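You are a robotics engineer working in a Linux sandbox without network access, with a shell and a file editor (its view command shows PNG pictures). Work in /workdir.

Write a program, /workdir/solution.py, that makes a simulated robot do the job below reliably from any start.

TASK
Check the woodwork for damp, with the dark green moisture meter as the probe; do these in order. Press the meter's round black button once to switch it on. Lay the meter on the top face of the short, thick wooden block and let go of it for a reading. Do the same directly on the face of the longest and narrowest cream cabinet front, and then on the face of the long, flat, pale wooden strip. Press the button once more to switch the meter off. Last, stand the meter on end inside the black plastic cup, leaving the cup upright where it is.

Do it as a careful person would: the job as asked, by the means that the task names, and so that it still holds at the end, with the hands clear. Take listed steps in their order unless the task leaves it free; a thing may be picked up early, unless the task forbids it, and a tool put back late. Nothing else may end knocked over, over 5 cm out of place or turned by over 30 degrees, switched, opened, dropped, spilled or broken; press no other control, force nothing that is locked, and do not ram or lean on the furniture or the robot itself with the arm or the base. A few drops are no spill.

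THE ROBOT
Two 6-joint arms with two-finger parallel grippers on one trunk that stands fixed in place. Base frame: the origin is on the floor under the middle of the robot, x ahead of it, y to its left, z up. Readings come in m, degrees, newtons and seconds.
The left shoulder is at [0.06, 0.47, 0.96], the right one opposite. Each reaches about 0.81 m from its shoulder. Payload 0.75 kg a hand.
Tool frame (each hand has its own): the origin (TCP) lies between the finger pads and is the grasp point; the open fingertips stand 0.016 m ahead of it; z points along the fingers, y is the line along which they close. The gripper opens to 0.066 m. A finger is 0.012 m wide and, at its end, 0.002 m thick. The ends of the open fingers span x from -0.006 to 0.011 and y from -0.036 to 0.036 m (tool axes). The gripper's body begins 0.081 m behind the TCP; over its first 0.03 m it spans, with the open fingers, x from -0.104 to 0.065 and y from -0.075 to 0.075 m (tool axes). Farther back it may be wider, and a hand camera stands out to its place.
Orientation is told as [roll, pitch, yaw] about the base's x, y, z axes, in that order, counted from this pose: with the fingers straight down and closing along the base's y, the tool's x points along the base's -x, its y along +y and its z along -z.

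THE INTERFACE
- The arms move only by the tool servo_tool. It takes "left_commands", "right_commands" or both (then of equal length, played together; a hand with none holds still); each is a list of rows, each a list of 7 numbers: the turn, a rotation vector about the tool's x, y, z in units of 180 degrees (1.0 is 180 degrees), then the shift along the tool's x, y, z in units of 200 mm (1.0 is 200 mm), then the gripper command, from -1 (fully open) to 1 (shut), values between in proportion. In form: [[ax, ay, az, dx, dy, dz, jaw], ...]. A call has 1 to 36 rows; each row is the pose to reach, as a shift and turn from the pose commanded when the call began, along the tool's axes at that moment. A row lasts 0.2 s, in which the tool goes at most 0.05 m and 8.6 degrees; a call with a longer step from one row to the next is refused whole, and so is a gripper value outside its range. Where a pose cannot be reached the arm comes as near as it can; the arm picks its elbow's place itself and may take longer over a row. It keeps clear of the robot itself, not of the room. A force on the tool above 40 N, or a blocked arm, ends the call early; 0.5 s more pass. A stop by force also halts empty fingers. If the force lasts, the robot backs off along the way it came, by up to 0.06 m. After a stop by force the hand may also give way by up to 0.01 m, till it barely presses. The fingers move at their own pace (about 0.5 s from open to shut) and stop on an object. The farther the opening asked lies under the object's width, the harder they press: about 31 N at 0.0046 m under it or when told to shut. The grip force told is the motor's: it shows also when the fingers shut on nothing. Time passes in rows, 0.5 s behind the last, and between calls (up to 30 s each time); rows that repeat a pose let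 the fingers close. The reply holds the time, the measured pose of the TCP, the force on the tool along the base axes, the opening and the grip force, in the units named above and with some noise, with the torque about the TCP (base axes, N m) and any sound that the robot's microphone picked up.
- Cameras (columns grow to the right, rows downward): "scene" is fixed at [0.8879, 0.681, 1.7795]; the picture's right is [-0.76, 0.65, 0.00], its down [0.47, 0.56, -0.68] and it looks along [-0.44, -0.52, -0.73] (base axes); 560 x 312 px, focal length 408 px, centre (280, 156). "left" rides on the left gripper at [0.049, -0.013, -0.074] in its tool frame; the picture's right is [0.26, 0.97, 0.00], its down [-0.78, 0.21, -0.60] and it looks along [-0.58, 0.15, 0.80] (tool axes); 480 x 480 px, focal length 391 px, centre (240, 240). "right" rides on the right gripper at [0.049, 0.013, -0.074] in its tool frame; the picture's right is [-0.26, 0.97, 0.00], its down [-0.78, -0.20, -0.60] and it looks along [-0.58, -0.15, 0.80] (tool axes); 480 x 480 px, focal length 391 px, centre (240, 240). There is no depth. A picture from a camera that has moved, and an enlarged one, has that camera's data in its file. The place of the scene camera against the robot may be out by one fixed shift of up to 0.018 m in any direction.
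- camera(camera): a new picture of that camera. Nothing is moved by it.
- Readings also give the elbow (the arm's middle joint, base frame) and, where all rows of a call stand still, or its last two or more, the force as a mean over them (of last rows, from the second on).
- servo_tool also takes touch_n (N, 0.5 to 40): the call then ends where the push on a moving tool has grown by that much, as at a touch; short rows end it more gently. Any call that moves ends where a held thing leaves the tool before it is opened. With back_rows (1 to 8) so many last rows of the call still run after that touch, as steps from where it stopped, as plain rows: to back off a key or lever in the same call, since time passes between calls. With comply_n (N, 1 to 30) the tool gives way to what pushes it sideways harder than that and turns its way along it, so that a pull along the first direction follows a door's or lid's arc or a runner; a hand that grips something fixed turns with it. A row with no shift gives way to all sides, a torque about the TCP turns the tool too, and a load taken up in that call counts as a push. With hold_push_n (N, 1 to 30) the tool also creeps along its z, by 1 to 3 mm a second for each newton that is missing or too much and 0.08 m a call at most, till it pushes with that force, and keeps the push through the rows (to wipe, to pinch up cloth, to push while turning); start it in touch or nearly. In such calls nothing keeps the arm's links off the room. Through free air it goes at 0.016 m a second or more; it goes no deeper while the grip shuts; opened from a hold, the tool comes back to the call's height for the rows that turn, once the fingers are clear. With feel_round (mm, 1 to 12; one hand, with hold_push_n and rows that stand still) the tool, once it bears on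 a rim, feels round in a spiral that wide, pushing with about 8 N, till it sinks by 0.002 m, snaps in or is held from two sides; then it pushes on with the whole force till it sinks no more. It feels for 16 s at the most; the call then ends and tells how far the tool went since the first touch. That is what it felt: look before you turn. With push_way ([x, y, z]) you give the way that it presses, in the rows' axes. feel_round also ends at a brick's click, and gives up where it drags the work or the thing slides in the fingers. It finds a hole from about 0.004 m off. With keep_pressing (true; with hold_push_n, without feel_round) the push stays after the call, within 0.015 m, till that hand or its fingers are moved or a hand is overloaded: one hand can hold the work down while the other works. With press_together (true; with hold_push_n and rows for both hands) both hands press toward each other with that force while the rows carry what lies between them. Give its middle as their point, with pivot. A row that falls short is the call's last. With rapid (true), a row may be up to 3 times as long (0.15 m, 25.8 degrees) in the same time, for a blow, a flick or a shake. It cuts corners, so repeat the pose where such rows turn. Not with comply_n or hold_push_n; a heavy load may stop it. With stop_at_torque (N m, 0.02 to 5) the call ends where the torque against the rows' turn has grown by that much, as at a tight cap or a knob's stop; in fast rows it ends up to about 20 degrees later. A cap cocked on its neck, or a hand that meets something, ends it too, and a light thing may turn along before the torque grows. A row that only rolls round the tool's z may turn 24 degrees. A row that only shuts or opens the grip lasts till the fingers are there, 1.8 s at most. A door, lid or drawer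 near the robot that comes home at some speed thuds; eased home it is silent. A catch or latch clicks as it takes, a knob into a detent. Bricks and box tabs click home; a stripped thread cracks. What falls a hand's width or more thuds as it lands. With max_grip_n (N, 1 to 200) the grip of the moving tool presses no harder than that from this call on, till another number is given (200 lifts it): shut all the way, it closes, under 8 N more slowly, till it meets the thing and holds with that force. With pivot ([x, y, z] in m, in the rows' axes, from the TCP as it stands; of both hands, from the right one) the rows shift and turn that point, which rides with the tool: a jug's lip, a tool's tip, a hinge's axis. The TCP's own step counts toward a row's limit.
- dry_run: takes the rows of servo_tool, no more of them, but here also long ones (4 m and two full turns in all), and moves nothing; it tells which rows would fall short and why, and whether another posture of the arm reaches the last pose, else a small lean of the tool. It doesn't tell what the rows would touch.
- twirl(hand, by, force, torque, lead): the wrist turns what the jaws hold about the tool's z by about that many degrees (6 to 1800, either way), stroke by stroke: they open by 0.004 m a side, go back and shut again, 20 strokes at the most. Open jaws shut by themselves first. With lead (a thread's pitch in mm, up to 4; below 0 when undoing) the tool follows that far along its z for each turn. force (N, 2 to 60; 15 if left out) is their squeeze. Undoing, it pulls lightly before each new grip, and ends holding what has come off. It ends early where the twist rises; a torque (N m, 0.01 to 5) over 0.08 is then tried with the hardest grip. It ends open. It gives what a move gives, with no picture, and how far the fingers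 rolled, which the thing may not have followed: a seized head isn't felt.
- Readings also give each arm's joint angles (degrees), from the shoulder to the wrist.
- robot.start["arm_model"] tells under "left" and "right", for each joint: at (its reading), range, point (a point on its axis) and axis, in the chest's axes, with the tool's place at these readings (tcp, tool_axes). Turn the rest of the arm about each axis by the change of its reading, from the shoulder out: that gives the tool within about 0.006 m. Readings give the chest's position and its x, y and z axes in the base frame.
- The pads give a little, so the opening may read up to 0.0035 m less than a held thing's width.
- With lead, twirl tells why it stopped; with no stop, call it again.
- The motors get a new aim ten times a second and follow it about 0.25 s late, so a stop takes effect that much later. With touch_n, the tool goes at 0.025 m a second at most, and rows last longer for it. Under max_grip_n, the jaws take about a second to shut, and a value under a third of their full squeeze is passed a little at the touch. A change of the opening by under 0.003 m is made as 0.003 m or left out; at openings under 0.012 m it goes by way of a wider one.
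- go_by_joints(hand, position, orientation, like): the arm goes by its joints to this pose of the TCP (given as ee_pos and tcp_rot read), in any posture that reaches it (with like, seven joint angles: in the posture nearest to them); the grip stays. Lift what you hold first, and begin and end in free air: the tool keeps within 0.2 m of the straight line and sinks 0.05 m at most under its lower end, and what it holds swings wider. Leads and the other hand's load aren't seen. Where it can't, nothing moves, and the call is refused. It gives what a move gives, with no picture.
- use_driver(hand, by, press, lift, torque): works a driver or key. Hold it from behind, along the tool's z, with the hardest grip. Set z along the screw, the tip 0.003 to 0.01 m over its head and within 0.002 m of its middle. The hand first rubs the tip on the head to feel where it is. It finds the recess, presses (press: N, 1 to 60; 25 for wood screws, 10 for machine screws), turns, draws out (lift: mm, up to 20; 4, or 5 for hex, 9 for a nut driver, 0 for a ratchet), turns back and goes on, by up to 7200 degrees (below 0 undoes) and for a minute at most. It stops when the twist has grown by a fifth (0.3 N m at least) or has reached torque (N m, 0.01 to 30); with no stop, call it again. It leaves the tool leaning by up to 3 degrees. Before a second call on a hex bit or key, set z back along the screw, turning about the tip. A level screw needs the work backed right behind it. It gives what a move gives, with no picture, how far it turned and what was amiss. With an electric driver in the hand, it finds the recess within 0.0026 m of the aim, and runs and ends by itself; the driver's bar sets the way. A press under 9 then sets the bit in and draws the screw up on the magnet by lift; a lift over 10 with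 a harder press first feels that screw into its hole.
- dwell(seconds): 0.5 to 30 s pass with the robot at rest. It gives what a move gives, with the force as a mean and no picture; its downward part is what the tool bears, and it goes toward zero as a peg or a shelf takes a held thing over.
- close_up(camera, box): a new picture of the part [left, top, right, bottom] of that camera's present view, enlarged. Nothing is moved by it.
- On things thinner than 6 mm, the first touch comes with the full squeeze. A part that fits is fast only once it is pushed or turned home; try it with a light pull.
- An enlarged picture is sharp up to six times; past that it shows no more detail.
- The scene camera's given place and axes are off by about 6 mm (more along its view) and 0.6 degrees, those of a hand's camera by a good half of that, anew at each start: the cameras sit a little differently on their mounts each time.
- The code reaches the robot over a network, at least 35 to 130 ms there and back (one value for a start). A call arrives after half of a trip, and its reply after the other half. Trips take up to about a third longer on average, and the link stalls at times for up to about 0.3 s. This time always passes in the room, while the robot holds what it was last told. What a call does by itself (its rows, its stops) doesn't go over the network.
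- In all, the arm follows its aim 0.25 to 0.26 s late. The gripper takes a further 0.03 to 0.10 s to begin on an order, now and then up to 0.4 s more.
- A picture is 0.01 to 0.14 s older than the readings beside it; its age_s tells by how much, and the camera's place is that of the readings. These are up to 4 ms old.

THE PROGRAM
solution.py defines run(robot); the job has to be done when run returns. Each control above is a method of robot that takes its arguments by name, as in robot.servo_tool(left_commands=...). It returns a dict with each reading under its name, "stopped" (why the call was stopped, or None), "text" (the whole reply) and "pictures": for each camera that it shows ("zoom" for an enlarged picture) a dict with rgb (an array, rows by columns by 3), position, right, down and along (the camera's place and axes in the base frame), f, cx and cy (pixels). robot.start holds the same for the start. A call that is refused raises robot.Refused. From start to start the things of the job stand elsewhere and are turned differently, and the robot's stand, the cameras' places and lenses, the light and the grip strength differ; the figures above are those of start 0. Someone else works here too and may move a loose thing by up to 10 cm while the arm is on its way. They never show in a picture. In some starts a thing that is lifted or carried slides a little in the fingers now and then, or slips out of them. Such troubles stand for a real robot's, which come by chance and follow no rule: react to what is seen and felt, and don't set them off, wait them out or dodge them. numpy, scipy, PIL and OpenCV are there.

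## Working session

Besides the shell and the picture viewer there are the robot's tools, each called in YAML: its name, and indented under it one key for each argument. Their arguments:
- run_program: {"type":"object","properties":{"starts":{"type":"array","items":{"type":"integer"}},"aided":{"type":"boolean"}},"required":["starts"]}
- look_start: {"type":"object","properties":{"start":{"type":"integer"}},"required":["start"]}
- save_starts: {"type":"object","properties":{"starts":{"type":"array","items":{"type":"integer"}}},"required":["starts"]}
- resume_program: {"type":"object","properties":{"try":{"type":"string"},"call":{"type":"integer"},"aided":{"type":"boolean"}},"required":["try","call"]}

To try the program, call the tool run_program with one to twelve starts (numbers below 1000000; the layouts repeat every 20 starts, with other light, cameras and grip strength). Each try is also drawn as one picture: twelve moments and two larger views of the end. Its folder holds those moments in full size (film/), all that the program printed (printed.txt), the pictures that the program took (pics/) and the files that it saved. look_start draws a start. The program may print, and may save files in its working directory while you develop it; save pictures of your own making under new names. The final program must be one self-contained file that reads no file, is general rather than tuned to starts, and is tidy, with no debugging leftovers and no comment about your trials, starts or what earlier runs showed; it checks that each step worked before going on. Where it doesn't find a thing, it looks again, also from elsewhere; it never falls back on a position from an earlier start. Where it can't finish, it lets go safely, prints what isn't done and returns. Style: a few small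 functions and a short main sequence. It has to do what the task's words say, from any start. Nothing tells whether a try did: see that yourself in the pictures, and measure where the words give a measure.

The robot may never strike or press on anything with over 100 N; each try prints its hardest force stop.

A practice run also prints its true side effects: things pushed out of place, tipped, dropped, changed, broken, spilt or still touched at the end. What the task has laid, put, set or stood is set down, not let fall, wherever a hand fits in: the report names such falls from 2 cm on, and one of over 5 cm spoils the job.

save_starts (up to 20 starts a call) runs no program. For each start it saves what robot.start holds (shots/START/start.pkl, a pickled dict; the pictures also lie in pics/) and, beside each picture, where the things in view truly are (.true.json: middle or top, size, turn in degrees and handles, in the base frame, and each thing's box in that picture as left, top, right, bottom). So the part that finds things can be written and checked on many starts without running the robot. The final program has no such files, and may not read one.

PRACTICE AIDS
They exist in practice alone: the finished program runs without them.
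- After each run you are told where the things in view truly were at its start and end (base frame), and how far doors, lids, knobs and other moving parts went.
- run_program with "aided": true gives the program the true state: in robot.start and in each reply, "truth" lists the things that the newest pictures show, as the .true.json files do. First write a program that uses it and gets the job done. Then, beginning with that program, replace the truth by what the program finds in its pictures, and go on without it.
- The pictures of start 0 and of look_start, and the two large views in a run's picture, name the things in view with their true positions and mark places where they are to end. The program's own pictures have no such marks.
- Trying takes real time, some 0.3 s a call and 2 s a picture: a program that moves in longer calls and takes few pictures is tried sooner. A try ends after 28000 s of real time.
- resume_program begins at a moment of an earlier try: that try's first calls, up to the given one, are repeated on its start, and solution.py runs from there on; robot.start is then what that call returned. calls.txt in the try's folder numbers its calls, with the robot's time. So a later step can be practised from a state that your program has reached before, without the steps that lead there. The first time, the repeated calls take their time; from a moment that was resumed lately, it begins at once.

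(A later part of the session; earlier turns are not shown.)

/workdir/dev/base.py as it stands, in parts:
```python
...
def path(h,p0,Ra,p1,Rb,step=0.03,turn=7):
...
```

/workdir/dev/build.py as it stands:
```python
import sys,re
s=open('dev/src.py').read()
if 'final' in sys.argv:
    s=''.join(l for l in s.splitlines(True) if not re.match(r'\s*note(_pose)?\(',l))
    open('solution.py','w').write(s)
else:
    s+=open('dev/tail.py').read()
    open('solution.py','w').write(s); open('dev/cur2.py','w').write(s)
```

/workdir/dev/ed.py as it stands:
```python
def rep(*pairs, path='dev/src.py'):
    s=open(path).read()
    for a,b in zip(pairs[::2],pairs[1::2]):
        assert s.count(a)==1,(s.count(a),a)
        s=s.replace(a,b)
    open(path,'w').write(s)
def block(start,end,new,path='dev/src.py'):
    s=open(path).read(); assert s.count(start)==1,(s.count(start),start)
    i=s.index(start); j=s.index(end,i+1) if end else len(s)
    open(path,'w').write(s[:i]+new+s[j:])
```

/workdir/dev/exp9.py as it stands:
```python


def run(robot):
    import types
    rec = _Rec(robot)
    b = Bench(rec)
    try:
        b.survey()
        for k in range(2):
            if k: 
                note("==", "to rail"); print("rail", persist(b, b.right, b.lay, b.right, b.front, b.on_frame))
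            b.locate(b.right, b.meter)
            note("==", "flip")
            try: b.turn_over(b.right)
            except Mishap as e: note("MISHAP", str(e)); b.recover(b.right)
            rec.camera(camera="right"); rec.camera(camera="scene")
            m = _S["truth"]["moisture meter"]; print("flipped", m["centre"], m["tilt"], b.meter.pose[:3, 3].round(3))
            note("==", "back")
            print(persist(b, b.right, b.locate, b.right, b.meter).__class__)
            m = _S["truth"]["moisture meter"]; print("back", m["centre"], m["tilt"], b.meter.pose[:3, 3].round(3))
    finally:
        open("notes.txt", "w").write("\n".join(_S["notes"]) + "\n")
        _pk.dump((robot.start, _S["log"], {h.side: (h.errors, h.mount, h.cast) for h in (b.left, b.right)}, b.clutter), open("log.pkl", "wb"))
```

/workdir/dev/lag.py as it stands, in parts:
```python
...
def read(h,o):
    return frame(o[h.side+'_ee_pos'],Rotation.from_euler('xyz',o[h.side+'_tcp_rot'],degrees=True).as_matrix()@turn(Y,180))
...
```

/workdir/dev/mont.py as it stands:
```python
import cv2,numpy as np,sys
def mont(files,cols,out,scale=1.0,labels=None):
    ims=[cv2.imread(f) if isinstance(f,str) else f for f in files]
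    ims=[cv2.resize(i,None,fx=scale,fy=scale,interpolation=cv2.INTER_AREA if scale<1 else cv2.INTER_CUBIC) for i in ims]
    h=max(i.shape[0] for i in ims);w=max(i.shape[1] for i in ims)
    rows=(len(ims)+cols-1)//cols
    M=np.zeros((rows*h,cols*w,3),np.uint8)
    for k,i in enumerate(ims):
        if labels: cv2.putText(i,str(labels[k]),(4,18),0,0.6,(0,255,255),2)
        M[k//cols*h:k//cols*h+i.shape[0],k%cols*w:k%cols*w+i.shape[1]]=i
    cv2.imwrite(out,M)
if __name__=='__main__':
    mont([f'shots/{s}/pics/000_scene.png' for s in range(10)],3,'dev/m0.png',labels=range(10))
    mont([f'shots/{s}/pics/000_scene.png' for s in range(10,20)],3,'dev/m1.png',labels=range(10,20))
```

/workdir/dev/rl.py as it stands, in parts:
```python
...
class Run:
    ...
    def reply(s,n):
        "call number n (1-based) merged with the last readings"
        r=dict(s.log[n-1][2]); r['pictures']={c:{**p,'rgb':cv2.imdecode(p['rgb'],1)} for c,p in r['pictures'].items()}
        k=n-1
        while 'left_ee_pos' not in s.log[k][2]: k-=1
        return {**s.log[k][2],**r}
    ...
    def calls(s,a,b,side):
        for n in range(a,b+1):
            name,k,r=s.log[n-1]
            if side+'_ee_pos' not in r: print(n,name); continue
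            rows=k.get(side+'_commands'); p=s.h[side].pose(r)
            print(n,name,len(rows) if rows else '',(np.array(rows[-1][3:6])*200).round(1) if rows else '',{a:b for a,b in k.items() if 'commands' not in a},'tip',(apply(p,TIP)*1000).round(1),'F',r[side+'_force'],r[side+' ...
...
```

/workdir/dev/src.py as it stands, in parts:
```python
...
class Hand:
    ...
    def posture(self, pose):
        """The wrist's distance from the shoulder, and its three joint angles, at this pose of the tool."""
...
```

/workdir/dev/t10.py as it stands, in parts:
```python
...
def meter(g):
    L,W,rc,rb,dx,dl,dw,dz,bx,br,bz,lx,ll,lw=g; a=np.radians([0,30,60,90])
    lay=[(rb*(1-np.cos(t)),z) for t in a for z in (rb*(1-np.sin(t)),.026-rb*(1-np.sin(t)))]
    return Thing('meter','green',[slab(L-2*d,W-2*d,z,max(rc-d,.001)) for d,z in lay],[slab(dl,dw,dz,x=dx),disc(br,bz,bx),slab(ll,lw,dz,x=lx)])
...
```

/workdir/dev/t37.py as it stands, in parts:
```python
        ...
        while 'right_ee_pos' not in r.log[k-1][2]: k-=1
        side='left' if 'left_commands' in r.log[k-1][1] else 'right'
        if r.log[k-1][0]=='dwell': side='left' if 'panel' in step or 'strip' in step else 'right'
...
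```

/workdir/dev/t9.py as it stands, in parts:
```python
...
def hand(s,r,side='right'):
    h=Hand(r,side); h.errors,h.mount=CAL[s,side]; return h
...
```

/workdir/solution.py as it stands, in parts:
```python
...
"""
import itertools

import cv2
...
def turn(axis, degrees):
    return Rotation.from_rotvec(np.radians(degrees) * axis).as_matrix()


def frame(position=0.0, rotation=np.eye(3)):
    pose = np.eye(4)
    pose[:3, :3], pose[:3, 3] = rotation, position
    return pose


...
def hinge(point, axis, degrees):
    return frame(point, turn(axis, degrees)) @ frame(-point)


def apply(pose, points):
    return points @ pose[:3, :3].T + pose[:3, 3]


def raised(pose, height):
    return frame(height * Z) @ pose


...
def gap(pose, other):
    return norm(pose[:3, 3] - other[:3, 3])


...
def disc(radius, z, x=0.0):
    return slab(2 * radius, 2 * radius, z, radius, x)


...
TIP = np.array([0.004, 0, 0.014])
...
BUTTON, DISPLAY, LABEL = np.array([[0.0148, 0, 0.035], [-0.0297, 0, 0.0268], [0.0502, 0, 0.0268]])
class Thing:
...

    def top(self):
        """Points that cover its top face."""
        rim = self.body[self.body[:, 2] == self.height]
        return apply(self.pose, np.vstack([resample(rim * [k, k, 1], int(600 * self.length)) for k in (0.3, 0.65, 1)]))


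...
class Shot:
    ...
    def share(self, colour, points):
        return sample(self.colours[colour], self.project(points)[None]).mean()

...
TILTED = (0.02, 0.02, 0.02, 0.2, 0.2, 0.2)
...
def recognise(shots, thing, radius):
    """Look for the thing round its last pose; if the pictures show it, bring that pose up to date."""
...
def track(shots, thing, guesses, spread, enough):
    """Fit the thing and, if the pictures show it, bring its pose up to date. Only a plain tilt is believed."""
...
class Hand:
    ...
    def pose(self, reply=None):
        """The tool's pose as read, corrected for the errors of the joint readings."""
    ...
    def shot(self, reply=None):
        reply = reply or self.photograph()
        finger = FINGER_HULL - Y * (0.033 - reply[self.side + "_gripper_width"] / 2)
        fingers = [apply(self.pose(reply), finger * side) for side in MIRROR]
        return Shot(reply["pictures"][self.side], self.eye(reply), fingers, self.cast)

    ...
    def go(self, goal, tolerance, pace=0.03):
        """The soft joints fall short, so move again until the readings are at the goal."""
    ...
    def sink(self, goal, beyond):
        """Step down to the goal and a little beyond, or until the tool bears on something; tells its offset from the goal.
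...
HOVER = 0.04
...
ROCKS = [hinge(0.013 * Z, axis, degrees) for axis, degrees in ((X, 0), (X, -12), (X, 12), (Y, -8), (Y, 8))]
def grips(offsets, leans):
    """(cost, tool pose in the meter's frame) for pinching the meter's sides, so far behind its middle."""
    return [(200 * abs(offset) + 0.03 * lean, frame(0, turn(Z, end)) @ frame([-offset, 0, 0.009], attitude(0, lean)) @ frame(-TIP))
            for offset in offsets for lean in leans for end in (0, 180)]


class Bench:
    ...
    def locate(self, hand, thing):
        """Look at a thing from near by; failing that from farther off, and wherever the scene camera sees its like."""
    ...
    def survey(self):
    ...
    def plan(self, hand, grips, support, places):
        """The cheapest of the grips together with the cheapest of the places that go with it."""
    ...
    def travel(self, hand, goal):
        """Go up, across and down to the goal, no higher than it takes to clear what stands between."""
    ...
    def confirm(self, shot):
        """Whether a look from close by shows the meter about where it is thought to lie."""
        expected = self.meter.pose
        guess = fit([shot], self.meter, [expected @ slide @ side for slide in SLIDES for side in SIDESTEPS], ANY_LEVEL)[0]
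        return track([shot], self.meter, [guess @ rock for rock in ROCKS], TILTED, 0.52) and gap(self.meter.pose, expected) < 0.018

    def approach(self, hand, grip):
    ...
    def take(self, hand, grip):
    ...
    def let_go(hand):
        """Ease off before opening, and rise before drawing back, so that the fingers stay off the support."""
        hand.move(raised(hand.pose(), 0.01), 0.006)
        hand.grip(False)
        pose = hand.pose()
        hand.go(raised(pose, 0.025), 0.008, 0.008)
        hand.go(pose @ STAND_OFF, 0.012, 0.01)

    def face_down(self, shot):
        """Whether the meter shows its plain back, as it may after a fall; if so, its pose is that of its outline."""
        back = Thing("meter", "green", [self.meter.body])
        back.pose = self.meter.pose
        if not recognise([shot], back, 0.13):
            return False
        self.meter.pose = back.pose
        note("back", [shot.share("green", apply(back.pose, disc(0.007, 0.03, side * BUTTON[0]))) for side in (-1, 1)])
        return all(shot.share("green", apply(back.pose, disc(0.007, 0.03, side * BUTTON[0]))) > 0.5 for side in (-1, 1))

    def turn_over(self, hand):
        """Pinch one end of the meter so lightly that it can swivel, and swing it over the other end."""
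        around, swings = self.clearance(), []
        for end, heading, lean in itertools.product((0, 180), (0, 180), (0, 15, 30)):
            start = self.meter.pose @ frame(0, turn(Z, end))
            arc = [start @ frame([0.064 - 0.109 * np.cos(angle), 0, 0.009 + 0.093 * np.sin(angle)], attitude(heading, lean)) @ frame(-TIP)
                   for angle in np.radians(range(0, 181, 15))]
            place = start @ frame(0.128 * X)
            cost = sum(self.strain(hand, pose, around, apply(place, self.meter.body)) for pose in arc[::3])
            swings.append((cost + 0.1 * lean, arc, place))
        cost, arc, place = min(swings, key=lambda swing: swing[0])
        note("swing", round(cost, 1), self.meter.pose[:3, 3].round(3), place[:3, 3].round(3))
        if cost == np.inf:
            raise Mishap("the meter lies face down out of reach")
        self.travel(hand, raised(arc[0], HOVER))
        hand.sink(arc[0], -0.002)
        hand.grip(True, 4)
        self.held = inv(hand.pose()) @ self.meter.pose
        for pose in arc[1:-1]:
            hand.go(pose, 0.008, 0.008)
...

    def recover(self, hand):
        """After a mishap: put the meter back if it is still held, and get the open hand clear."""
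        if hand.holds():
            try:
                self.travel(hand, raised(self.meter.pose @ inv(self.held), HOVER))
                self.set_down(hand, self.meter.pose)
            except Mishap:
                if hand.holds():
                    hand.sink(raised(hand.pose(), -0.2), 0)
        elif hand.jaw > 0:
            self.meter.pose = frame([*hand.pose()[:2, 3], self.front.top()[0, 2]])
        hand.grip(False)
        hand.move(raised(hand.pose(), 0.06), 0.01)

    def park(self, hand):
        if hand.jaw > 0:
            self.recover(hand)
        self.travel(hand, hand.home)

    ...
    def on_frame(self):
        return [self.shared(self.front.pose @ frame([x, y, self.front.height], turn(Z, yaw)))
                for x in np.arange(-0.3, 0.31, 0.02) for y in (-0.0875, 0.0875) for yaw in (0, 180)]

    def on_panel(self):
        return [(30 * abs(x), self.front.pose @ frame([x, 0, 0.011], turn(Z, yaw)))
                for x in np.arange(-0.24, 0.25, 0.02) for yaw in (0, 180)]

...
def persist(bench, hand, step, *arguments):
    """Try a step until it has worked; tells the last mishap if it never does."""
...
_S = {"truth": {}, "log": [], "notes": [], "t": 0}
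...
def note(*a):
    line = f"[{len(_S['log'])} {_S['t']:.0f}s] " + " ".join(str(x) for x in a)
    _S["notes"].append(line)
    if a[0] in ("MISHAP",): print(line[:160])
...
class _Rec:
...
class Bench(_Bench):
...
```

```bash
cd /workdir; for s in 162 161 167; do grep -E "==|swing|sink|MISHAP|STOP|heard|back" runs/026_start$s/notes.txt | cut -c1-150 | head -32; echo; done; python3 - <<'E'
import sys; sys.path.insert(0,'dev')
from rl import *
r=Run('026_start162'); r.calls(56,80,'right')
r=Run('026_start161'); r.calls(84,95,'right')
E
```

```text
[51 96s] == flip
[51 96s] swing 1.5 [ 0.583 -0.352  0.86 ] [ 0.455 -0.349  0.86 ]
[56 107s] sink 4 [0.1 0.5 0.3] [2.8, 1.3, 5.3]
[71 129s] sink 16 [ 3.4  0.4 19.5] [-5.8, -2.2, 28.0]
[78 137s] == back
[81 141s] back [np.float32(0.4065697), np.float32(1.0)]
[98 172s] MISHAP the meter is not to be found
[122 212s] MISHAP the meter is not to be found
[147 253s] MISHAP the meter is not to be found
[171 293s] MISHAP the meter is not to be found
[195 334s] MISHAP the meter is not to be found
[219 374s] MISHAP the meter is not to be found

[51 104s] == flip
[51 104s] swing 94.2 [ 0.425 -0.378  0.86 ] [ 0.553 -0.393  0.86 ]
[58 117s] sink 0 [0.2 1.4 0.3] [2.3, 0.2, 5.9]
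[76 141s] sink -2 [ 0.1 -0.7 -9.4] [-7.1, -0.4, 4.6]
[82 148s] == back
[85 151s] back [np.float32(1.0), np.float32(1.0)]
[85 151s] swing 34.8 [ 0.602 -0.405  0.86 ] [ 0.482 -0.36   0.86 ]
[90 160s] sink 19 [ 2.5  1.4 28.8] [13.4, 2.6, 20.8]
[92 168s] heard click
[94 172s] STOP stopped in row 3 (right hand): the held thing left the tool; the commanded pose is now the measured 
[94 172s] heard click, click
[94 172s] MISHAP the meter slipped from the fingers
[99 179s] back [np.float32(1.0), np.float32(1.0)]
[99 179s] swing 33.7 [ 0.597 -0.402  0.86 ] [ 0.479 -0.353  0.86 ]
[106 192s] sink 23 [ 3.3  0.5 29.3] [10.9, 1.0, 16.6]
[108 200s] heard click
[108 200s] MISHAP the meter slipped from the fingers
[114 208s] back [np.float32(1.0), np.float32(1.0)]
[114 208s] swing 35.3 [ 0.587 -0.411  0.86 ] [ 0.477 -0.346  0.86 ]
[122 221s] sink -1 [-0.1  1.2  0.7] [3.9, 0.0, 6.1]
[139 244s] sink 4 [ 1.4  1.9 -1.7] [1.2, 2.2, 8.5]
[147 257s] == to rail
[159 278s] sink 9 [-0.8  0.5 -1.3] [3.2, 0.7, 6.1]
[172 298s] sink 4 [-0.1 -0.4 -1. ] [3.2, 5.9, 11.7]
[183 313s] == flip
[183 313s] swing 1.5 [ 0.305 -0.006  0.857] [ 0.303 -0.134  0.857]
[187 321s] sink -2 [-0.8 -0.4  0.5] [-1.0, -1.6, 3.8]
[203 344s] sink 10 [0.6 0.8 9.4] [0.1, -1.9, 19.8]
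[210 351s] == back
[224 373s] back [np.float32(1.0), np.float32(1.0)]
[224 373s] swing 34.2 [ 0.342 -0.168  0.82 ] [ 0.214 -0.161  0.82 ]
[227 379s] sink 12 [ 2.   1.3 43.5] [4.3, 2.3, 27.8]

[53 120s] == flip
[53 120s] swing 91.1 [ 0.469 -0.225  0.858] [ 0.457 -0.098  0.858]
[61 136s] sink 4 [-0.6  0.1 -3.1] [1.9, 0.6, 6.2]
[78 160s] sink 10 [0.5 2.5 5.6] [9.4, 6.9, 19.7]
[85 167s] == back
[88 170s] back [np.float32(1.0), np.float32(1.0)]
[88 170s] swing 5.4 [ 0.457 -0.077  0.858] [ 0.467 -0.204  0.858]
[93 179s] sink 4 [ 0.1 -0.1  5.5] [12.1, 9.7, 16.3]
[110 203s] sink 21 [ 2.4 -0.5 21.2] [6.0, -3.7, 33.5]
[114 209s] heard click, click, click
[119 216s] back [np.float32(1.0), np.float32(1.0)]
[119 216s] swing 58.8 [ 0.467 -0.13   0.858] [ 0.478 -0.258  0.858]
[126 228s] sink -3 [-0.1 -0.3  1.6] [7.3, 5.8, 3.8]
[141 250s] sink 15 [ 1.2  0.5 23.9] [6.0, 2.1, 29.0]
[160 279s] MISHAP the meter is not to be found
[165 287s] back [np.float32(1.0), np.float32(1.0)]
[165 287s] swing 168.6 [ 0.514 -0.273  0.815] [ 0.387 -0.288  0.815]
[168 294s] sink 12 [ 3.3  1.  37.1] [11.6, 5.2, 17.7]
[170 302s] MISHAP the meter slipped from the fingers
[193 337s] MISHAP the meter is not to be found
[198 346s] back [np.float32(0.9999853), np.float32(1.0)]
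[198 346s] swing 191.2 [ 0.519 -0.281  0.824] [ 0.393 -0.302  0.824]
[202 354s] sink 10 [ 1.5  0.4 27.7] [13.5, 5.8, 17.2]
[216 379s] sink 12 [ 1.1 -0.5 30.2] [0.6, -3.3, 39.0]
[232 402s] back [np.float32(1.0), np.float32(1.0)]
[232 402s] swing inf [ 0.347 -0.397  0.865] [ 0.221 -0.379  0.865]
[232 402s] MISHAP the meter lies face down out of reach
[237 410s] back [np.float32(0.99588853), np.float32(1.0)]
[237 410s] swing inf [ 0.347 -0.395  0.856] [ 0.221 -0.376  0.856]
[237 410s] MISHAP the meter lies face down out of reach
[242 418s] back [np.float32(1.0), np.float32(1.0)]
[242 418s] swing inf [ 0.348 -0.397  0.864] [ 0.222 -0.375  0.864]

56 servo_tool 2 [1.4 0.3 4.8] {} tip [ 628.5 -351.9  868.9] F [2.8, 1.3, 5.3] 0.066  
57 servo_tool 5 [0. 0. 0.] {'max_grip_n': 4} tip [ 627.5 -352.   865.1] F [2.8, 0.9, 5.3] 0.0551  
58 servo_tool 4 [ -4.9  -1.8 -27.3] {} tip [ 620.5 -353.9  866.4] F [6.4, 1.0, -8.7] 0.0551  
59 servo_tool 4 [-10.1  -0.3 -24.6] {} tip [ 624.3 -352.7  891.9] F [1.5, -1.0, -8.7] 0.0551  
60 servo_tool 4 [  3.4  -0.6 -25.3] {} tip [ 617.  -351.8  920.1] F [22.2, 4.9, -2.3] 0.0551  
61 servo_tool 4 [ 15.3  -0.4 -19.7] {} tip [ 595.6 -351.9  935.1] F [22.2, 4.9, 0.4] 0.0547  
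62 servo_tool 4 [ 16.6   0.  -19.8] {} tip [ 573.1 -350.8  950.2] F [21.2, 5.9, 1.0] 0.0551  
63 servo_tool 4 [ 21.9  -0.2 -15.3] {} tip [ 547.1 -350.2  958.9] F [19.9, 5.3, 0.3] 0.0551  
64 servo_tool 4 [ 25.7  -0.3 -10.6] {} tip [ 519.5 -350.5  964. ] F [17.8, 5.6, 0.1] 0.0547  
65 servo_tool 4 [28.7  1.2 -2.9] {} tip [ 491.7 -350.1  959. ] F [16.1, 5.4, 0.3] 0.0547  
66 servo_tool 4 [28.4  1.6  1.5] {} tip [ 466.9 -350.2  958.1] F [13.2, 4.7, 6.1] 0.0551  
67 servo_tool 5 [30.4  2.7 14.7] {} tip [ 441.8 -349.4  935.9] F [11.6, 3.3, 5.8] 0.0551  
68 servo_tool 4 [22.1  1.9 14.9] {} tip [ 425.8 -348.7  916.4] F [11.0, 3.6, 6.5] 0.0551  
69 servo_tool 4 [18.1  1.3 19.2] {} tip [ 413.9 -348.5  895.7] F [7.6, 2.5, 6.3] 0.0547  
70 servo_tool 4 [ 6.8  0.4 10.5] {} tip [ 411.6 -349.1  888.1] F [0.7, 0.7, 12.3] 0.0551  
71 servo_tool 4 [ 4.6  0.9 11.1] {} tip [ 414.3 -348.2  888.1] F [-5.8, -2.2, 28.0] 0.0551  
72 servo_tool 2 [-3.2 -0.4 -9.5] {} tip [ 412.4 -348.   888. ] F [-7.7, -3.3, 9.1] 0.0551  
73 servo_tool 5 [0. 0. 0.] {'max_grip_n': 200} tip [ 411.  -348.1  888.1] F [-7.3, -2.8, 9.4] 0.066  
74 servo_tool 4 [ -7.5  -1.  -23.8] {} tip [ 404.8 -348.9  893.3] F [1.3, 0.4, -10.2] 0.066  
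75 servo_tool 3 [-10.3  -0.6 -17.7] {} tip [ 409.8 -347.1  913. ] F [0.3, 0.5, -8.7] 0.066  
76 servo_tool 8 [ 38.8   0.3 -61.9] {} tip [ 357.8 -345.9  964.9] F [11.8, 4.6, -0.8] 0.066  
77 camera
78 camera
79 servo_tool 9 [-87.    4.3 -23.8] {} tip [ 422.3 -331.7 1030.2] F [-15.0, -2.8, -5.8] 0.066  
80 dwell   {'seconds': 0.5} tip [ 422.7 -331.7 1030.6] F [-16.3, -2.2, -5.9] 0.066  
84 dwell   {'seconds': 0.5} tip [ 522.4 -384.7 1004.2] F [23.3, -2.3, 2.1] 0.0655  
85 camera
86 servo_tool 9 [-123.1   50.1    1.6] {} tip [ 644.3 -420.4  970. ] F [-20.7, -3.2, -4.1] 0.0655  
87 servo_tool 3 [13.6 -6.6 59. ] {} tip [ 648.8 -420.8  915.1] F [-3.1, -1.4, 2.4] 0.0655  
88 servo_tool 4 [ 6.8 -2.6 10.6] {} tip [ 643.4 -419.1  901.8] F [5.3, 0.4, 5.5] 0.0655  
89 servo_tool 4 [ 1.3 -2.1 11.9] {} tip [ 646.5 -419.1  898.4] F [13.3, 1.0, 14.6] 0.0652  
90 servo_tool 4 [ 4.  -3.3 11.2] {} tip [ 646.7 -419.2  897.9] F [13.4, 2.6, 20.8] 0.0652  
91 servo_tool 5 [0. 0. 0.] {'max_grip_n': 4} tip [ 647.  -417.4  898.1] F [-8.6, 1.6, 11.6] 0.058  
92 servo_tool 4 [ 11.6  -3.1 -20.9] {} tip [ 625.4 -422.9  887.1] F [1.5, -1.2, -0.7] 0.0562  click
93 servo_tool 4 [ -5.    9.1 -27.8] {} tip [ 625.3 -417.4  895.6] F [4.0, 0.4, -7.6] 0.0562  
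94 servo_tool 3 [ -6.4   4.  -19.2] {} tip [ 630.5 -413.9  922. ] F [1.4, -0.3, 0.0] 0.0385 stopped in row 3 (right hand): the held thing left the tool; the comma click, click
95 servo_tool 5 [0. 0. 0.] {'max_grip_n': 200} tip [ 630.5 -413.9  922. ] F [0.2, 0.1, 1.5] 0.0659  
```

```bash
cd /workdir; cat > dev/e10.py <<'E'
import sys; sys.path.insert(0,'dev')
from ed import *
block('    def face_down(','    def recover(','''    def face_down(self, shot):
        """Whether the meter shows its plain back, as it may after a fall."""
        with self.meter.unmarked():
            found = recognise([shot], self.meter, 0.13)
        buttons = [apply(self.meter.pose, disc(0.007, 0.03, side * BUTTON[0])) for side in (-1, 1)]
        note("back", found, [shot.share("green", button) for button in buttons])
        return found and all(shot.share("green", button) > 0.5 for button in buttons)

    def turn_over(self, hand):
        """Take the meter by one end, tip it past upright, then let it swivel and draw it down flat."""
        foot = self.meter.pose[:3, 3]
        places = [(0, frame(foot + 0.064 * Z, turn(Z, yaw) @ turn(Y, pitch)) @ frame(-self.meter.height / 2 * Z))
                  for yaw in range(0, 360, 15) for pitch in (-103, 103)]
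        grip, place = self.plan(hand, grips((0.038,), (40, 45)), self.front, places)
        with self.meter.unmarked():
            self.take(hand, grip)
        self.travel(hand, raised(place @ inv(self.held), HOVER))
        hand.sink(place @ inv(self.held), 0.03)
        hand.grip(True, 4)
        start = hand.pose()
        ahead = np.cross(start[:3, 1], Z) * np.sign(np.cross(start[:3, 1], Z) @ start[:3, 2])
        for angle in np.radians(range(15, 91, 15)):
            drop = 1 - np.cos(angle)
            hand.go(frame(-0.1 * np.sin(angle) * ahead - 0.08 * drop * Z) @ hinge(apply(start, TIP), np.cross(Z, ahead), 25 * drop) @ start,
                    0.008, 0.008)
        self.meter.pose = frame(foot)
        self.let_go(hand)

''')
rep('''    def top(self):
''','''    @contextlib.contextmanager
    def unmarked(self):
        """For a while, know the thing by its outline alone."""
        marks, self.marks = self.marks, []
        try:
            yield
        finally:
            self.marks = marks

    def top(self):
''','import itertools\n','import contextlib\nimport itertools\n')
E
python3 dev/e10.py; python3 - <<'E'
s=open('dev/exp9.py').read()
s=s.replace('''m = _S["truth"]["moisture meter"]; print("back", m["centre"], m["tilt"]''','''m = _S["truth"].get("moisture meter", {}); print("back", m.get("centre"), m.get("tilt")''')
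s=s.replace('''m = _S["truth"]["moisture meter"]; print("flipped", m["centre"], m["tilt"]''','''m = _S["truth"].get("moisture meter", {}); print("flipped", m.get("centre"), m.get("tilt")''')
s=s.replace('''            print(persist(b, b.right, b.locate, b.right, b.meter).__class__)
''','''            if isinstance(persist(b, b.right, b.locate, b.right, b.meter), str): return
''')
s=s.replace('''    finally:''','''    except Mishap as e: print("END", e)
    finally:''')
open('dev/exp9.py','w').write(s)
E
python3 dev/build.py; cat dev/exp9.py >> solution.py
```

```text
(no output)
```

run_program:
  starts: [162,167,161]
  aided: true

```text
start 162: the program ran to its end; ended at 280 s after 170 calls; force stops 0; side effects: none; picture: runs/027_start162/film.png
truly, at the start (base frame, m): moisture meter button middle [0.598, -0.352, 0.889], slid to -0.0 (shut 0.0, open 0.004); moisture meter middle [0.584, -0.352, 0.871], turned 89.0 degrees; glued corner block middle [0.731, -0.353, 0.877], turned -73.0 degrees; narrow cabinet front middle [0.405, 0.128, 0.848], turned 88.0 degrees; maple stile middle [0.418, -0.02, 0.859], turned 89.0 degrees; black plastic cup middle [0.555, -0.229, 0.887], turned 90.0 degrees; left hinge arm middle [0.32, -0.77, 0.89], turned to -0.0 degrees (shut 0.0, open 80.0); right hinge arm middle [0.316, -0.389, 0.89], turned to -0.0 degrees (shut 0.0, open 80.0); plain cabinet front middle [0.526, -0.605, 0.829], turned 89.0 degrees
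truly, at the end (base frame, m): moisture meter button middle [0.326, -0.129, 0.889], slid to -0.0 (shut 0.0, open 0.004); moisture meter middle [0.33, -0.143, 0.871], turned -166.0 degrees; glued corner block middle [0.731, -0.353, 0.877], turned -73.0 degrees; narrow cabinet front middle [0.405, 0.128, 0.848], turned 88.0 degrees; maple stile middle [0.418, -0.02, 0.859], turned 89.0 degrees; black plastic cup middle [0.555, -0.229, 0.887], turned 90.0 degrees; right hinge arm middle [0.316, -0.389, 0.89], turned to -0.0 degrees (shut 0.0, open 80.0); short cabinet front middle [0.471, 0.042, 0.829], turned 89.0 degrees
truly, parts that move: moisture meter button slides from 0 (shut) to 4 (open) mm: -0 at the start, -0 to 4 on the way, -0 at the end; left hinge arm turns from 0 (shut) to 80 (open) degrees: -0 at the start, -0 to -0 on the way, -0 at the end; right hinge arm turns from 0 (shut) to 80 (open) degrees: -0 at the start, -0 to -0 on the way, -0 at the end
[51 95s] MISHAP the meter or the cabinet front is out of reach
flipped [0.584, -0.352, 0.871] 0 [ 0.583 -0.352  0.859]
back [0.584, -0.352, 0.871] 0 [ 0.583 -0.352  0.859]
rail None
flipped [0.315, -0.076, 0.878] 173 [0.314 0.006 0.854]
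back [0.33, -0.143, 0.871] 0 [ 0.327 -0.139  0.858]

start 167: the program ran to its end; ended at 306 s after 171 calls; force stops 1, the hardest at 40 N; side effects: none; picture: runs/027_start167/film.png
truly, at the start (base frame, m): moisture meter button middle [0.465, -0.211, 0.889], slid to -0.0 (shut 0.0, open 0.004); moisture meter middle [0.466, -0.225, 0.871], turned -176.0 degrees; glued corner block middle [0.646, -0.255, 0.877], turned 87.0 degrees; narrow cabinet front middle [0.405, 0.228, 0.848], turned 88.0 degrees; maple stile middle [0.418, 0.08, 0.859], turned 89.0 degrees; black plastic cup middle [0.555, -0.129, 0.887], turned 90.0 degrees; right hinge arm middle [0.316, -0.289, 0.89], turned to -0.0 degrees (shut 0.0, open 80.0); short cabinet front middle [0.471, 0.142, 0.829], turned 89.0 degrees
truly, at the end (base frame, m): moisture meter button middle [0.329, -0.1, 0.889], slid to -0.0 (shut 0.0, open 0.004); moisture meter middle [0.336, -0.112, 0.871], turned -150.0 degrees; glued corner block middle [0.646, -0.255, 0.877], turned 87.0 degrees; narrow cabinet front middle [0.405, 0.228, 0.848], turned 88.0 degrees; maple stile middle [0.418, 0.08, 0.859], turned 89.0 degrees; black plastic cup middle [0.555, -0.129, 0.887], turned 90.0 degrees; right hinge arm middle [0.316, -0.289, 0.89], turned to -0.0 degrees (shut 0.0, open 80.0); short cabinet front middle [0.471, 0.142, 0.829], turned 89.0 degrees
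truly, parts that move: moisture meter button slides from 0 (shut) to 4 (open) mm: -0 at the start, -0 to 4 on the way, -0 at the end; right hinge arm turns from 0 (shut) to 80 (open) degrees: -0 at the start, -0 to -0 on the way, -0 at the end; left hinge arm turns from 0 (shut) to 80 (open) degrees: -0 at the start, -0 to -0 on the way, -0 at the end
[55 128s] MISHAP the arm was stopped on its way
flipped [0.466, -0.225, 0.871] 0 [ 0.468 -0.225  0.859]
back [0.466, -0.225, 0.871] 0 [ 0.468 -0.225  0.862]
rail None
flipped [0.306, -0.066, 0.878] 173 [0.308 0.009 0.856]
back [0.336, -0.112, 0.871] 0 [ 0.337 -0.113  0.859]

start 161: the program ran to its end; ended at 373 s after 222 calls; force stops 0; side effects: none; picture: runs/027_start161/film.png
truly, at the start (base frame, m): moisture meter button middle [0.409, -0.375, 0.889], slid to -0.0 (shut 0.0, open 0.004); moisture meter middle [0.423, -0.377, 0.871], turned -97.0 degrees; glued corner block middle [0.681, -0.377, 0.877], turned -21.0 degrees; narrow cabinet front middle [0.405, 0.078, 0.848], turned 88.0 degrees; maple stile middle [0.418, -0.069, 0.859], turned 89.0 degrees; black plastic cup middle [0.555, -0.278, 0.887], turned 90.0 degrees; right hinge arm middle [0.317, -0.439, 0.89], turned to -0.0 degrees (shut 0.0, open 80.0)
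truly, at the end (base frame, m): moisture meter button middle [0.34, -0.16, 0.894], slid to -0.0 (shut 0.0, open 0.004); moisture meter middle [0.34, -0.145, 0.876], turned 15.0 degrees; glued corner block middle [0.681, -0.377, 0.877], turned -21.0 degrees; narrow cabinet front middle [0.405, 0.078, 0.848], turned 88.0 degrees; maple stile middle [0.418, -0.069, 0.859], turned 89.0 degrees; black plastic cup middle [0.555, -0.278, 0.887], turned 90.0 degrees; short cabinet front middle [0.471, -0.008, 0.829], turned 89.0 degrees; right hinge arm middle [0.317, -0.439, 0.89], turned to -0.0 degrees (shut 0.0, open 80.0)
truly, parts that move: moisture meter button slides from 0 (shut) to 4 (open) mm: -0 at the start, -0 to 1.2 on the way, -0 at the end; right hinge arm turns from 0 (shut) to 80 (open) degrees: -0 at the start, -0 to -0 on the way, -0 at the end
[51 103s] MISHAP the meter or the cabinet front is out of reach
flipped [0.423, -0.377, 0.871] 0 [ 0.426 -0.378  0.86 ]
back [0.423, -0.377, 0.871] 0 [ 0.425 -0.376  0.863]
rail None
flipped [0.324, -0.075, 0.878] 173 [ 0.306 -0.006  0.856]
[137 230s] MISHAP the meter is not where it was
[147 248s] MISHAP the meter is not where it was
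[157 267s] MISHAP the meter is not where it was
[167 285s] MISHAP the meter is not where it was
[177 303s] MISHAP the meter is not where it was
back [0.34, -0.145, 0.876] 12 [ 0.34  -0.148  0.863]
```

```bash
cd /workdir; for s in 162 161 167; do grep -E "==|plan|sink|MISHAP|STOP|heard|back|meter q" runs/027_start$s/notes.txt | awk '/== flip/{c++} c>=2' | cut -c1-150 | head -36; echo; done; grep -B8 -A1 MISHAP runs/027_start167/notes.txt | cut -c1-160
```

```text
[94 158s] == flip
[94 158s] plan right cabinet front 16.5 lean 45 tip [-0.038  0.     0.009] posture [ 0.4  81.7  34.52 75.  ]
[97 166s]     meter q 0.82 at [0.314 0.003 0.868] yaw 88 err [-2.7  1.8 -3.5] -0.1 tilt 0
[104 176s] sink 7 [-0.5  0.6 -1.1] [1.4, 1.6, 6.0]
[117 200s] sink 34 [1.2 2.4 3.3] [2.7, -0.2, 14.9]
[125 211s] heard click
[131 218s] == back
[134 221s]     meter q 0.20 at [ 0.311 -0.073  0.868] yaw -89 err [ -3.8   3.3 -10.5] 1.0 tilt 173
[134 221s]     meter q 0.42 at [ 0.313 -0.068  0.875] yaw 91 err [-2.4  8.4 -3.5] 1.1 tilt 173
[134 221s]     meter q 0.58 at [ 0.312 -0.071  0.867] yaw 90 err [ -3.3   5.  -10.7] 0.3 tilt 173
[134 221s]     meter q 0.88 at [ 0.312 -0.072  0.871] yaw 91 err [-2.8  4.1 -6.8] 1.0 tilt 173
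[134 221s] back True [np.float32(1.0), np.float32(1.0)]
[134 221s] plan right cabinet front 16.5 lean 40 tip [-0.038  0.     0.009] posture [ 0.38 78.01 59.21 60.37]
[137 229s]     meter q 0.83 at [ 0.312 -0.075  0.875] yaw 90 err [-2.9  0.6 -3. ] 0.3 tilt 173
[144 239s] sink 4 [ 0.8 -0.2 -2.2] [2.4, 1.7, 5.9]
[156 261s] sink 17 [ 1.7  2.9 -0.3] [2.5, -1.8, 15.0]
[170 280s]     meter q 0.88 at [ 0.327 -0.139  0.871] yaw 105 err [-3.2  4.3  0.1] 1.1 tilt 0

[95 163s] == flip
[95 163s] plan right cabinet front 16.3 lean 45 tip [ 0.038 -0.     0.009] posture [ 0.42 72.3  51.28 73.07]
[98 172s]     meter q 0.74 at [ 0.305 -0.012  0.871] yaw -91 err [ 1.4 -6.7 -0.1] -0.3 tilt 0
[105 182s] sink 5 [-0.4 -1.3 -1.7] [1.9, 1.3, 5.2]
[116 201s] sink 16 [0.8 0.8 5.4] [3.6, -0.5, 12.2]
[127 216s] heard click
[131 219s] == back
[134 222s]     meter q 0.01 at [ 0.325 -0.084  0.869] yaw -78 err [ 0.6 -8.8 -9. ] -2.2 tilt 173
[134 222s]     meter q 0.28 at [ 0.325 -0.077  0.879] yaw 103 err [ 0.7 -2.   0.6] -1.5 tilt 173
[134 222s]     meter q 0.49 at [ 0.324 -0.079  0.869] yaw 101 err [-0.3 -4.2 -9. ] -2.5 tilt 173
[134 222s]     meter q 0.80 at [ 0.325 -0.078  0.878] yaw 103 err [ 0.8 -2.6 -0.4] -0.7 tilt 173
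[134 222s] back True [np.float32(1.0), np.float32(1.0)]
[134 222s] plan right cabinet front 33.3 lean 45 tip [-0.038  0.     0.009] posture [ 0.4  69.69 58.83 68.41]
[137 230s]     meter q 0.47 at [ 0.325 -0.073  0.882] yaw 106 err [0.8 2.4 4.1] 2.2 tilt 173
[137 230s] MISHAP the meter is not where it was
[143 240s]     meter q 0.32 at [ 0.327 -0.077  0.878] yaw -79 err [ 3.4 -1.7 -0.4] -2.7 tilt 173
[143 240s]     meter q 0.30 at [ 0.327 -0.077  0.878] yaw -79 err [ 3.5 -1.7 -0.2] -2.6 tilt 173
[143 240s]     meter q 0.79 at [ 0.327 -0.077  0.878] yaw 102 err [ 3.2 -1.8 -0.4] -2.3 tilt 173
[143 240s] back True [np.float32(1.0), np.float32(1.0)]
[143 240s] plan right cabinet front 37.5 lean 45 tip [-0.038  0.     0.009] posture [ 0.4  69.54 58.98 68.58]
[147 248s]     meter q 0.45 at [ 0.326 -0.068  0.881] yaw 106 err [1.9 6.6 2.9] 2.0 tilt 173
[147 248s] MISHAP the meter is not where it was
[153 259s]     meter q 0.26 at [ 0.327 -0.077  0.878] yaw -78 err [ 3.  -1.7 -0.2] -1.8 tilt 173
[153 259s]     meter q 0.34 at [ 0.327 -0.073  0.882] yaw 102 err [2.6 2.3 4.2] -1.7 tilt 173
[153 259s]     meter q 0.71 at [ 0.327 -0.076  0.878] yaw 102 err [ 3.  -1.4 -0.3] -1.5 tilt 173
[153 259s] back True [np.float32(1.0), np.float32(1.0)]
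[153 259s] plan right cabinet front 37.4 lean 45 tip [-0.038  0.     0.009] posture [ 0.4  69.55 58.94 68.63]
[157 267s]     meter q 0.44 at [ 0.325 -0.071  0.882] yaw 107 err [0.9 3.5 3.7] 2.6 tilt 173
[157 267s] MISHAP the meter is not where it was
[163 277s]     meter q 0.30 at [ 0.327 -0.077  0.878] yaw -78 err [ 3.2 -2.4 -0.4] -2.4 tilt 173
[163 277s]     meter q 0.33 at [ 0.329 -0.074  0.89 ] yaw 102 err [ 5.1  1.2 12.2] -2.0 tilt 173
[163 277s]     meter q 0.88 at [ 0.327 -0.077  0.878] yaw 103 err [ 2.8 -2.3 -0.4] -1.4 tilt 173
[163 277s] back True [np.float32(1.0), np.float32(1.0)]
[163 277s] plan right cabinet front 37.9 lean 45 tip [-0.038  0.     0.009] posture [ 0.4  69.55 59.   68.52]
[167 285s]     meter q 0.47 at [ 0.326 -0.073  0.883] yaw 106 err [1.6 1.8 4.8] 1.6 tilt 173
[167 285s] MISHAP the meter is not where it was

[97 187s] == flip
[97 187s] plan right cabinet front 16.2 lean 45 tip [-0.038  0.     0.009] posture [ 0.4  81.8  33.78 75.52]
[100 195s]     meter q 0.74 at [0.307 0.005 0.869] yaw 88 err [ 2.2 -4.7 -2.1] 0.4 tilt 0
[107 205s] sink 7 [-0.7 -0.3 -0.5] [0.6, -1.5, 6.2]
[119 228s] sink 37 [-0.5  2.   2.1] [-0.4, -3.3, 12.3]
[127 239s] heard click
[133 245s] == back
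[136 248s]     meter q 0.30 at [ 0.31  -0.069  0.869] yaw -91 err [ 3.8 -3.  -9. ] -0.6 tilt 173
[136 248s]     meter q 0.32 at [ 0.308 -0.064  0.875] yaw 89 err [ 2.3  1.9 -2.7] -0.8 tilt 173
[136 248s]     meter q 0.60 at [ 0.309 -0.067  0.869] yaw 91 err [ 2.9 -1.2 -9.1] 1.1 tilt 173
[136 248s]     meter q 0.90 at [ 0.309 -0.068  0.872] yaw 89 err [ 3.  -2.3 -5.8] -1.1 tilt 173
[136 248s] back True [np.float32(0.99101216), np.float32(0.9996557)]
[136 248s] plan right cabinet front 17.9 lean 40 tip [-0.038  0.     0.009] posture [ 0.43 68.44 72.97 61.29]
[139 256s]     meter q 0.54 at [ 0.309 -0.08   0.885] yaw 91 err [  2.6 -13.8   6.9] 0.9 tilt 173
[146 266s] sink 5 [-0.3  0.  -1.3] [1.6, -0.8, 6.4]
[157 286s] sink 15 [0.1 3.7 5.5] [2.2, -1.9, 13.2]
[171 306s]     meter q 0.73 at [ 0.337 -0.113  0.872] yaw 121 err [ 1.1 -1.2  1.2] 0.5 tilt 0

[49 96s]     cup q 0.47 at [ 0.552 -0.133  0.897] yaw 20 err [-2.7 -4.1 10.4] 20.0 tilt 0
[49 96s] rec cup [0.37 0.63 0.61 0.42 0.26]
[49 96s]     cup q 0.81 at [ 0.558 -0.128  0.887] yaw -166 err [2.9 0.7 0.1] 13.8 tilt 0
[53 119s] rec meter [0.75]
[53 119s]     meter q 0.76 at [ 0.468 -0.225  0.872] yaw 95 err [1.6 0.1 1.1] 1.1 tilt 0
[53 119s] == flip
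[53 119s] plan right cabinet front 51.2 lean 45 tip [-0.038  0.     0.009] posture [ 0.38 73.27 53.39 68.05]
[55 128s] STOP stopped in row 4 (right hand): the force on the tool passed its limit at 40 N (the readings are from
[55 128s] MISHAP the arm was stopped on its way
[59 131s] == back
```

```bash
cd /workdir; python3 - <<'E'
import sys; sys.path.insert(0,'dev')
from rl import *
r=Run('027_start167'); r.calls(50,58,'right')
for n in (52,54,55):
    o=r.reply(n); print(o['right_joint angles'],o['right_elbow'],np.round(r.h['right'].posture(r.h['right'].pose(o)),2), o['stopped'])
for nm in ('025_start166','025_start170','025_start171'):
    r=Run(nm)
    for n,l in enumerate(r.log,1):
        if 'limit' in (l[2].get('stopped') or ''):
            s='left' if 'left_commands' in l[1] else 'right'
            print(nm,np.round(r.h[s].posture(r.h[s].pose(l[2])),2)); r.calls(n-1,n,s)
E
```

```text
50 servo_tool 6 [-112.5  -13.3   67.3] {} tip [ 478.7 -193.5  998.6] F [15.2, 7.8, 1.9] 0.0659  
51 servo_tool 1 [  8.3  -2.1 -16.7] {} tip [ 473.4 -195.8 1011.8] F [1.7, 0.3, -7.9] 0.0659  
52 dwell   {'seconds': 0.5} tip [ 473.4 -195.9 1012.1] F [2.8, 1.0, -7.6] 0.0659  
53 camera
54 servo_tool 29 [-129.9   61.8  -44.8] {} tip [ 473.8 -345.4 1003.3] F [-15.5, 2.0, -3.1] 0.0659  
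55 servo_tool 4 [76.1 -8.  64.1] {} tip [ 484.8 -343.7  943.4] F [-6.0, 0.6, -0.9] 0.0659 stopped in row 4 (right hand): the force on the tool passed its limit  
56 servo_tool 5 [0. 0. 0.] {'max_grip_n': 200} tip [ 484.7 -343.8  943.5] F [-5.4, 0.2, -2.1] 0.0659  
57 servo_tool 7 [-45.3  -2.6 -39.3] {} tip [ 485.8 -344.2  989.7] F [1.9, -0.2, -9.2] 0.0659  
58 camera
[27.2, 8.1, 0.0, 92.0, 17.3, 54.4, 129.8] [0.1501, -0.4241, 1.249] [  0.46  15.19  53.76 125.98] None
[-4.6, 14.8, 0.0, 91.3, 48.9, 84.4, -104.4] [0.194, -0.4809, 1.235] [   0.46   46.87   83.83 -108.26] None
[-4.4, 20.2, 0.0, 95.4, 50.5, 77.1, -116.3] [0.2191, -0.4821, 1.2211] [   0.45   48.49   76.64 -120.21] stopped in row 4 (right hand): the force on the tool passed its limit at 40 N (the readings are from after the stop); the commanded pose is now the measured one
025_start166 [ 0.39  0.16 60.63  5.63]
58 servo_tool 4 [ 4.5 -2.4 12. ] {} tip [ 398.6 -343.4  913.3] F [1.3, 1.4, 7.1] 0.0  
59 servo_tool 7 [  1.1   1.7 -56.8] {} tip [ 399.3 -343.7  891.1] F [2.9, 0.3, 0.8] 0.0 stopped in row 5 (right hand): the force on the tool passed its limit  click
025_start170 [  0.6  -22.8   59.08  33.21]
122 servo_tool 2 [-17.8   0.9 -20.6] {} tip [ 726.7 -260.5  978.9] F [2.2, 0.4, -9.8] 0.0548  
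123 servo_tool 1 [-11.2   1.5 -14.2] {} tip [ 725.3 -260.2 1001.2] F [-26.6, -11.2, -7.5] 0.0548 stopped in row 1 (right hand): the force on the tool passed its limit  
025_start171 [ 0.59 -8.91 75.76 26.89]
83 servo_tool 3 [21.4 -5.4 50.8] {} tip [ 667.5 -357.7  920.6] F [37.5, 9.4, 2.7] 0.0546  
84 servo_tool 2 [ -6.9  -1.7 -23.2] {} tip [ 667.2 -358.8  933.9] F [-18.1, -4.4, -4.5] 0.0546 stopped in row 2 (right hand): the force on the tool passed its limit  
```

```bash
cd /workdir; cat > dev/e11.py <<'E'
import sys; sys.path.insert(0,'dev')
from ed import *
block('    def turn_over(','    def recover(','''    def turn_over(self, hand):
        """Take the meter by one end, stand it on the front's frame past upright, then let it swivel and draw it down flat."""
        grip, place = self.plan(hand, grips((0.038,), (35, 40, 45)), self.front, self.tipped())
        with self.meter.unmarked():
            self.take(hand, grip)
        self.travel(hand, raised(place @ inv(self.held), HOVER))
        hand.sink(place @ inv(self.held), 0.03)
        hand.grip(True, 4)
        start = hand.pose()
        ahead = start[:3, 2] * [1, 1, 0] / norm(start[:2, 2])
        for angle in np.radians(range(15, 91, 15)):
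            draw, drop = np.sin(angle), 1 - np.cos(angle)
            pose = frame(-0.1 * draw * ahead - 0.08 * drop * Z) @ hinge(apply(start, TIP), np.cross(Z, ahead), 25 * drop) @ start
            hand.go(pose, 0.008, 0.008)
        self.meter.pose = frame(place[:3, 3] - 0.065 * (ahead + Z))
        self.let_go(hand)

''')
rep('''    def on_panel(self):
''','''    def tipped(self):
        return [(cost, pose @ frame(0.06 * Z, turn(Y, pitch)) @ frame(-self.meter.height / 2 * Z))
                for cost, pose in self.on_frame() for pitch in (-103, 103)]

    def on_panel(self):
''')
rep('''        return track([shot], self.meter, [guess @ rock for rock in ROCKS], TILTED, 0.52) and gap(self.meter.pose, expected) < 0.018
''','''        shows = track([shot], self.meter, [guess @ rock for rock in ROCKS], TILTED, 0.52 if self.meter.marks else 0.35)
        return shows and gap(self.meter.pose, expected) < 0.018
''')
E
python3 dev/e11.py; cat > dev/exp9.py <<'E'


def run(robot):
    rec = _Rec(robot)
    b = Bench(rec)
    def show(tag):
        rec.camera(camera="scene"); rec.camera(camera=h.side)
        m = _S["truth"].get("moisture meter", {}); print(tag, m.get("centre"), m.get("tilt"), b.meter.pose[:3, 3].round(3))
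    try:
        b.survey()
        for h in (b.right, b.left):
            if h is b.left:
                print("rail", persist(b, b.right, b.lay, b.right, b.front, b.on_frame)); b.park(b.right)
                print("panel", persist(b, h, b.lay, h, b.front, b.on_panel))
            b.locate(h, b.meter)
            note("==", "flip")
            try: b.turn_over(h)
            except Mishap as e: note("MISHAP", str(e)); b.recover(h)
            show("flipped")
            note("==", "back")
            if isinstance(persist(b, h, b.locate, h, b.meter), str): return
            show("back")
    except Mishap as e: print("END", e)
    finally:
        open("notes.txt", "w").write("\n".join(_S["notes"]) + "\n")
        _pk.dump((robot.start, _S["log"], {h.side: (h.errors, h.mount, h.cast) for h in (b.left, b.right)}, b.clutter), open("log.pkl", "wb"))
E
python3 dev/build.py; cat dev/exp9.py >> solution.py
```

```text
(no output)
```

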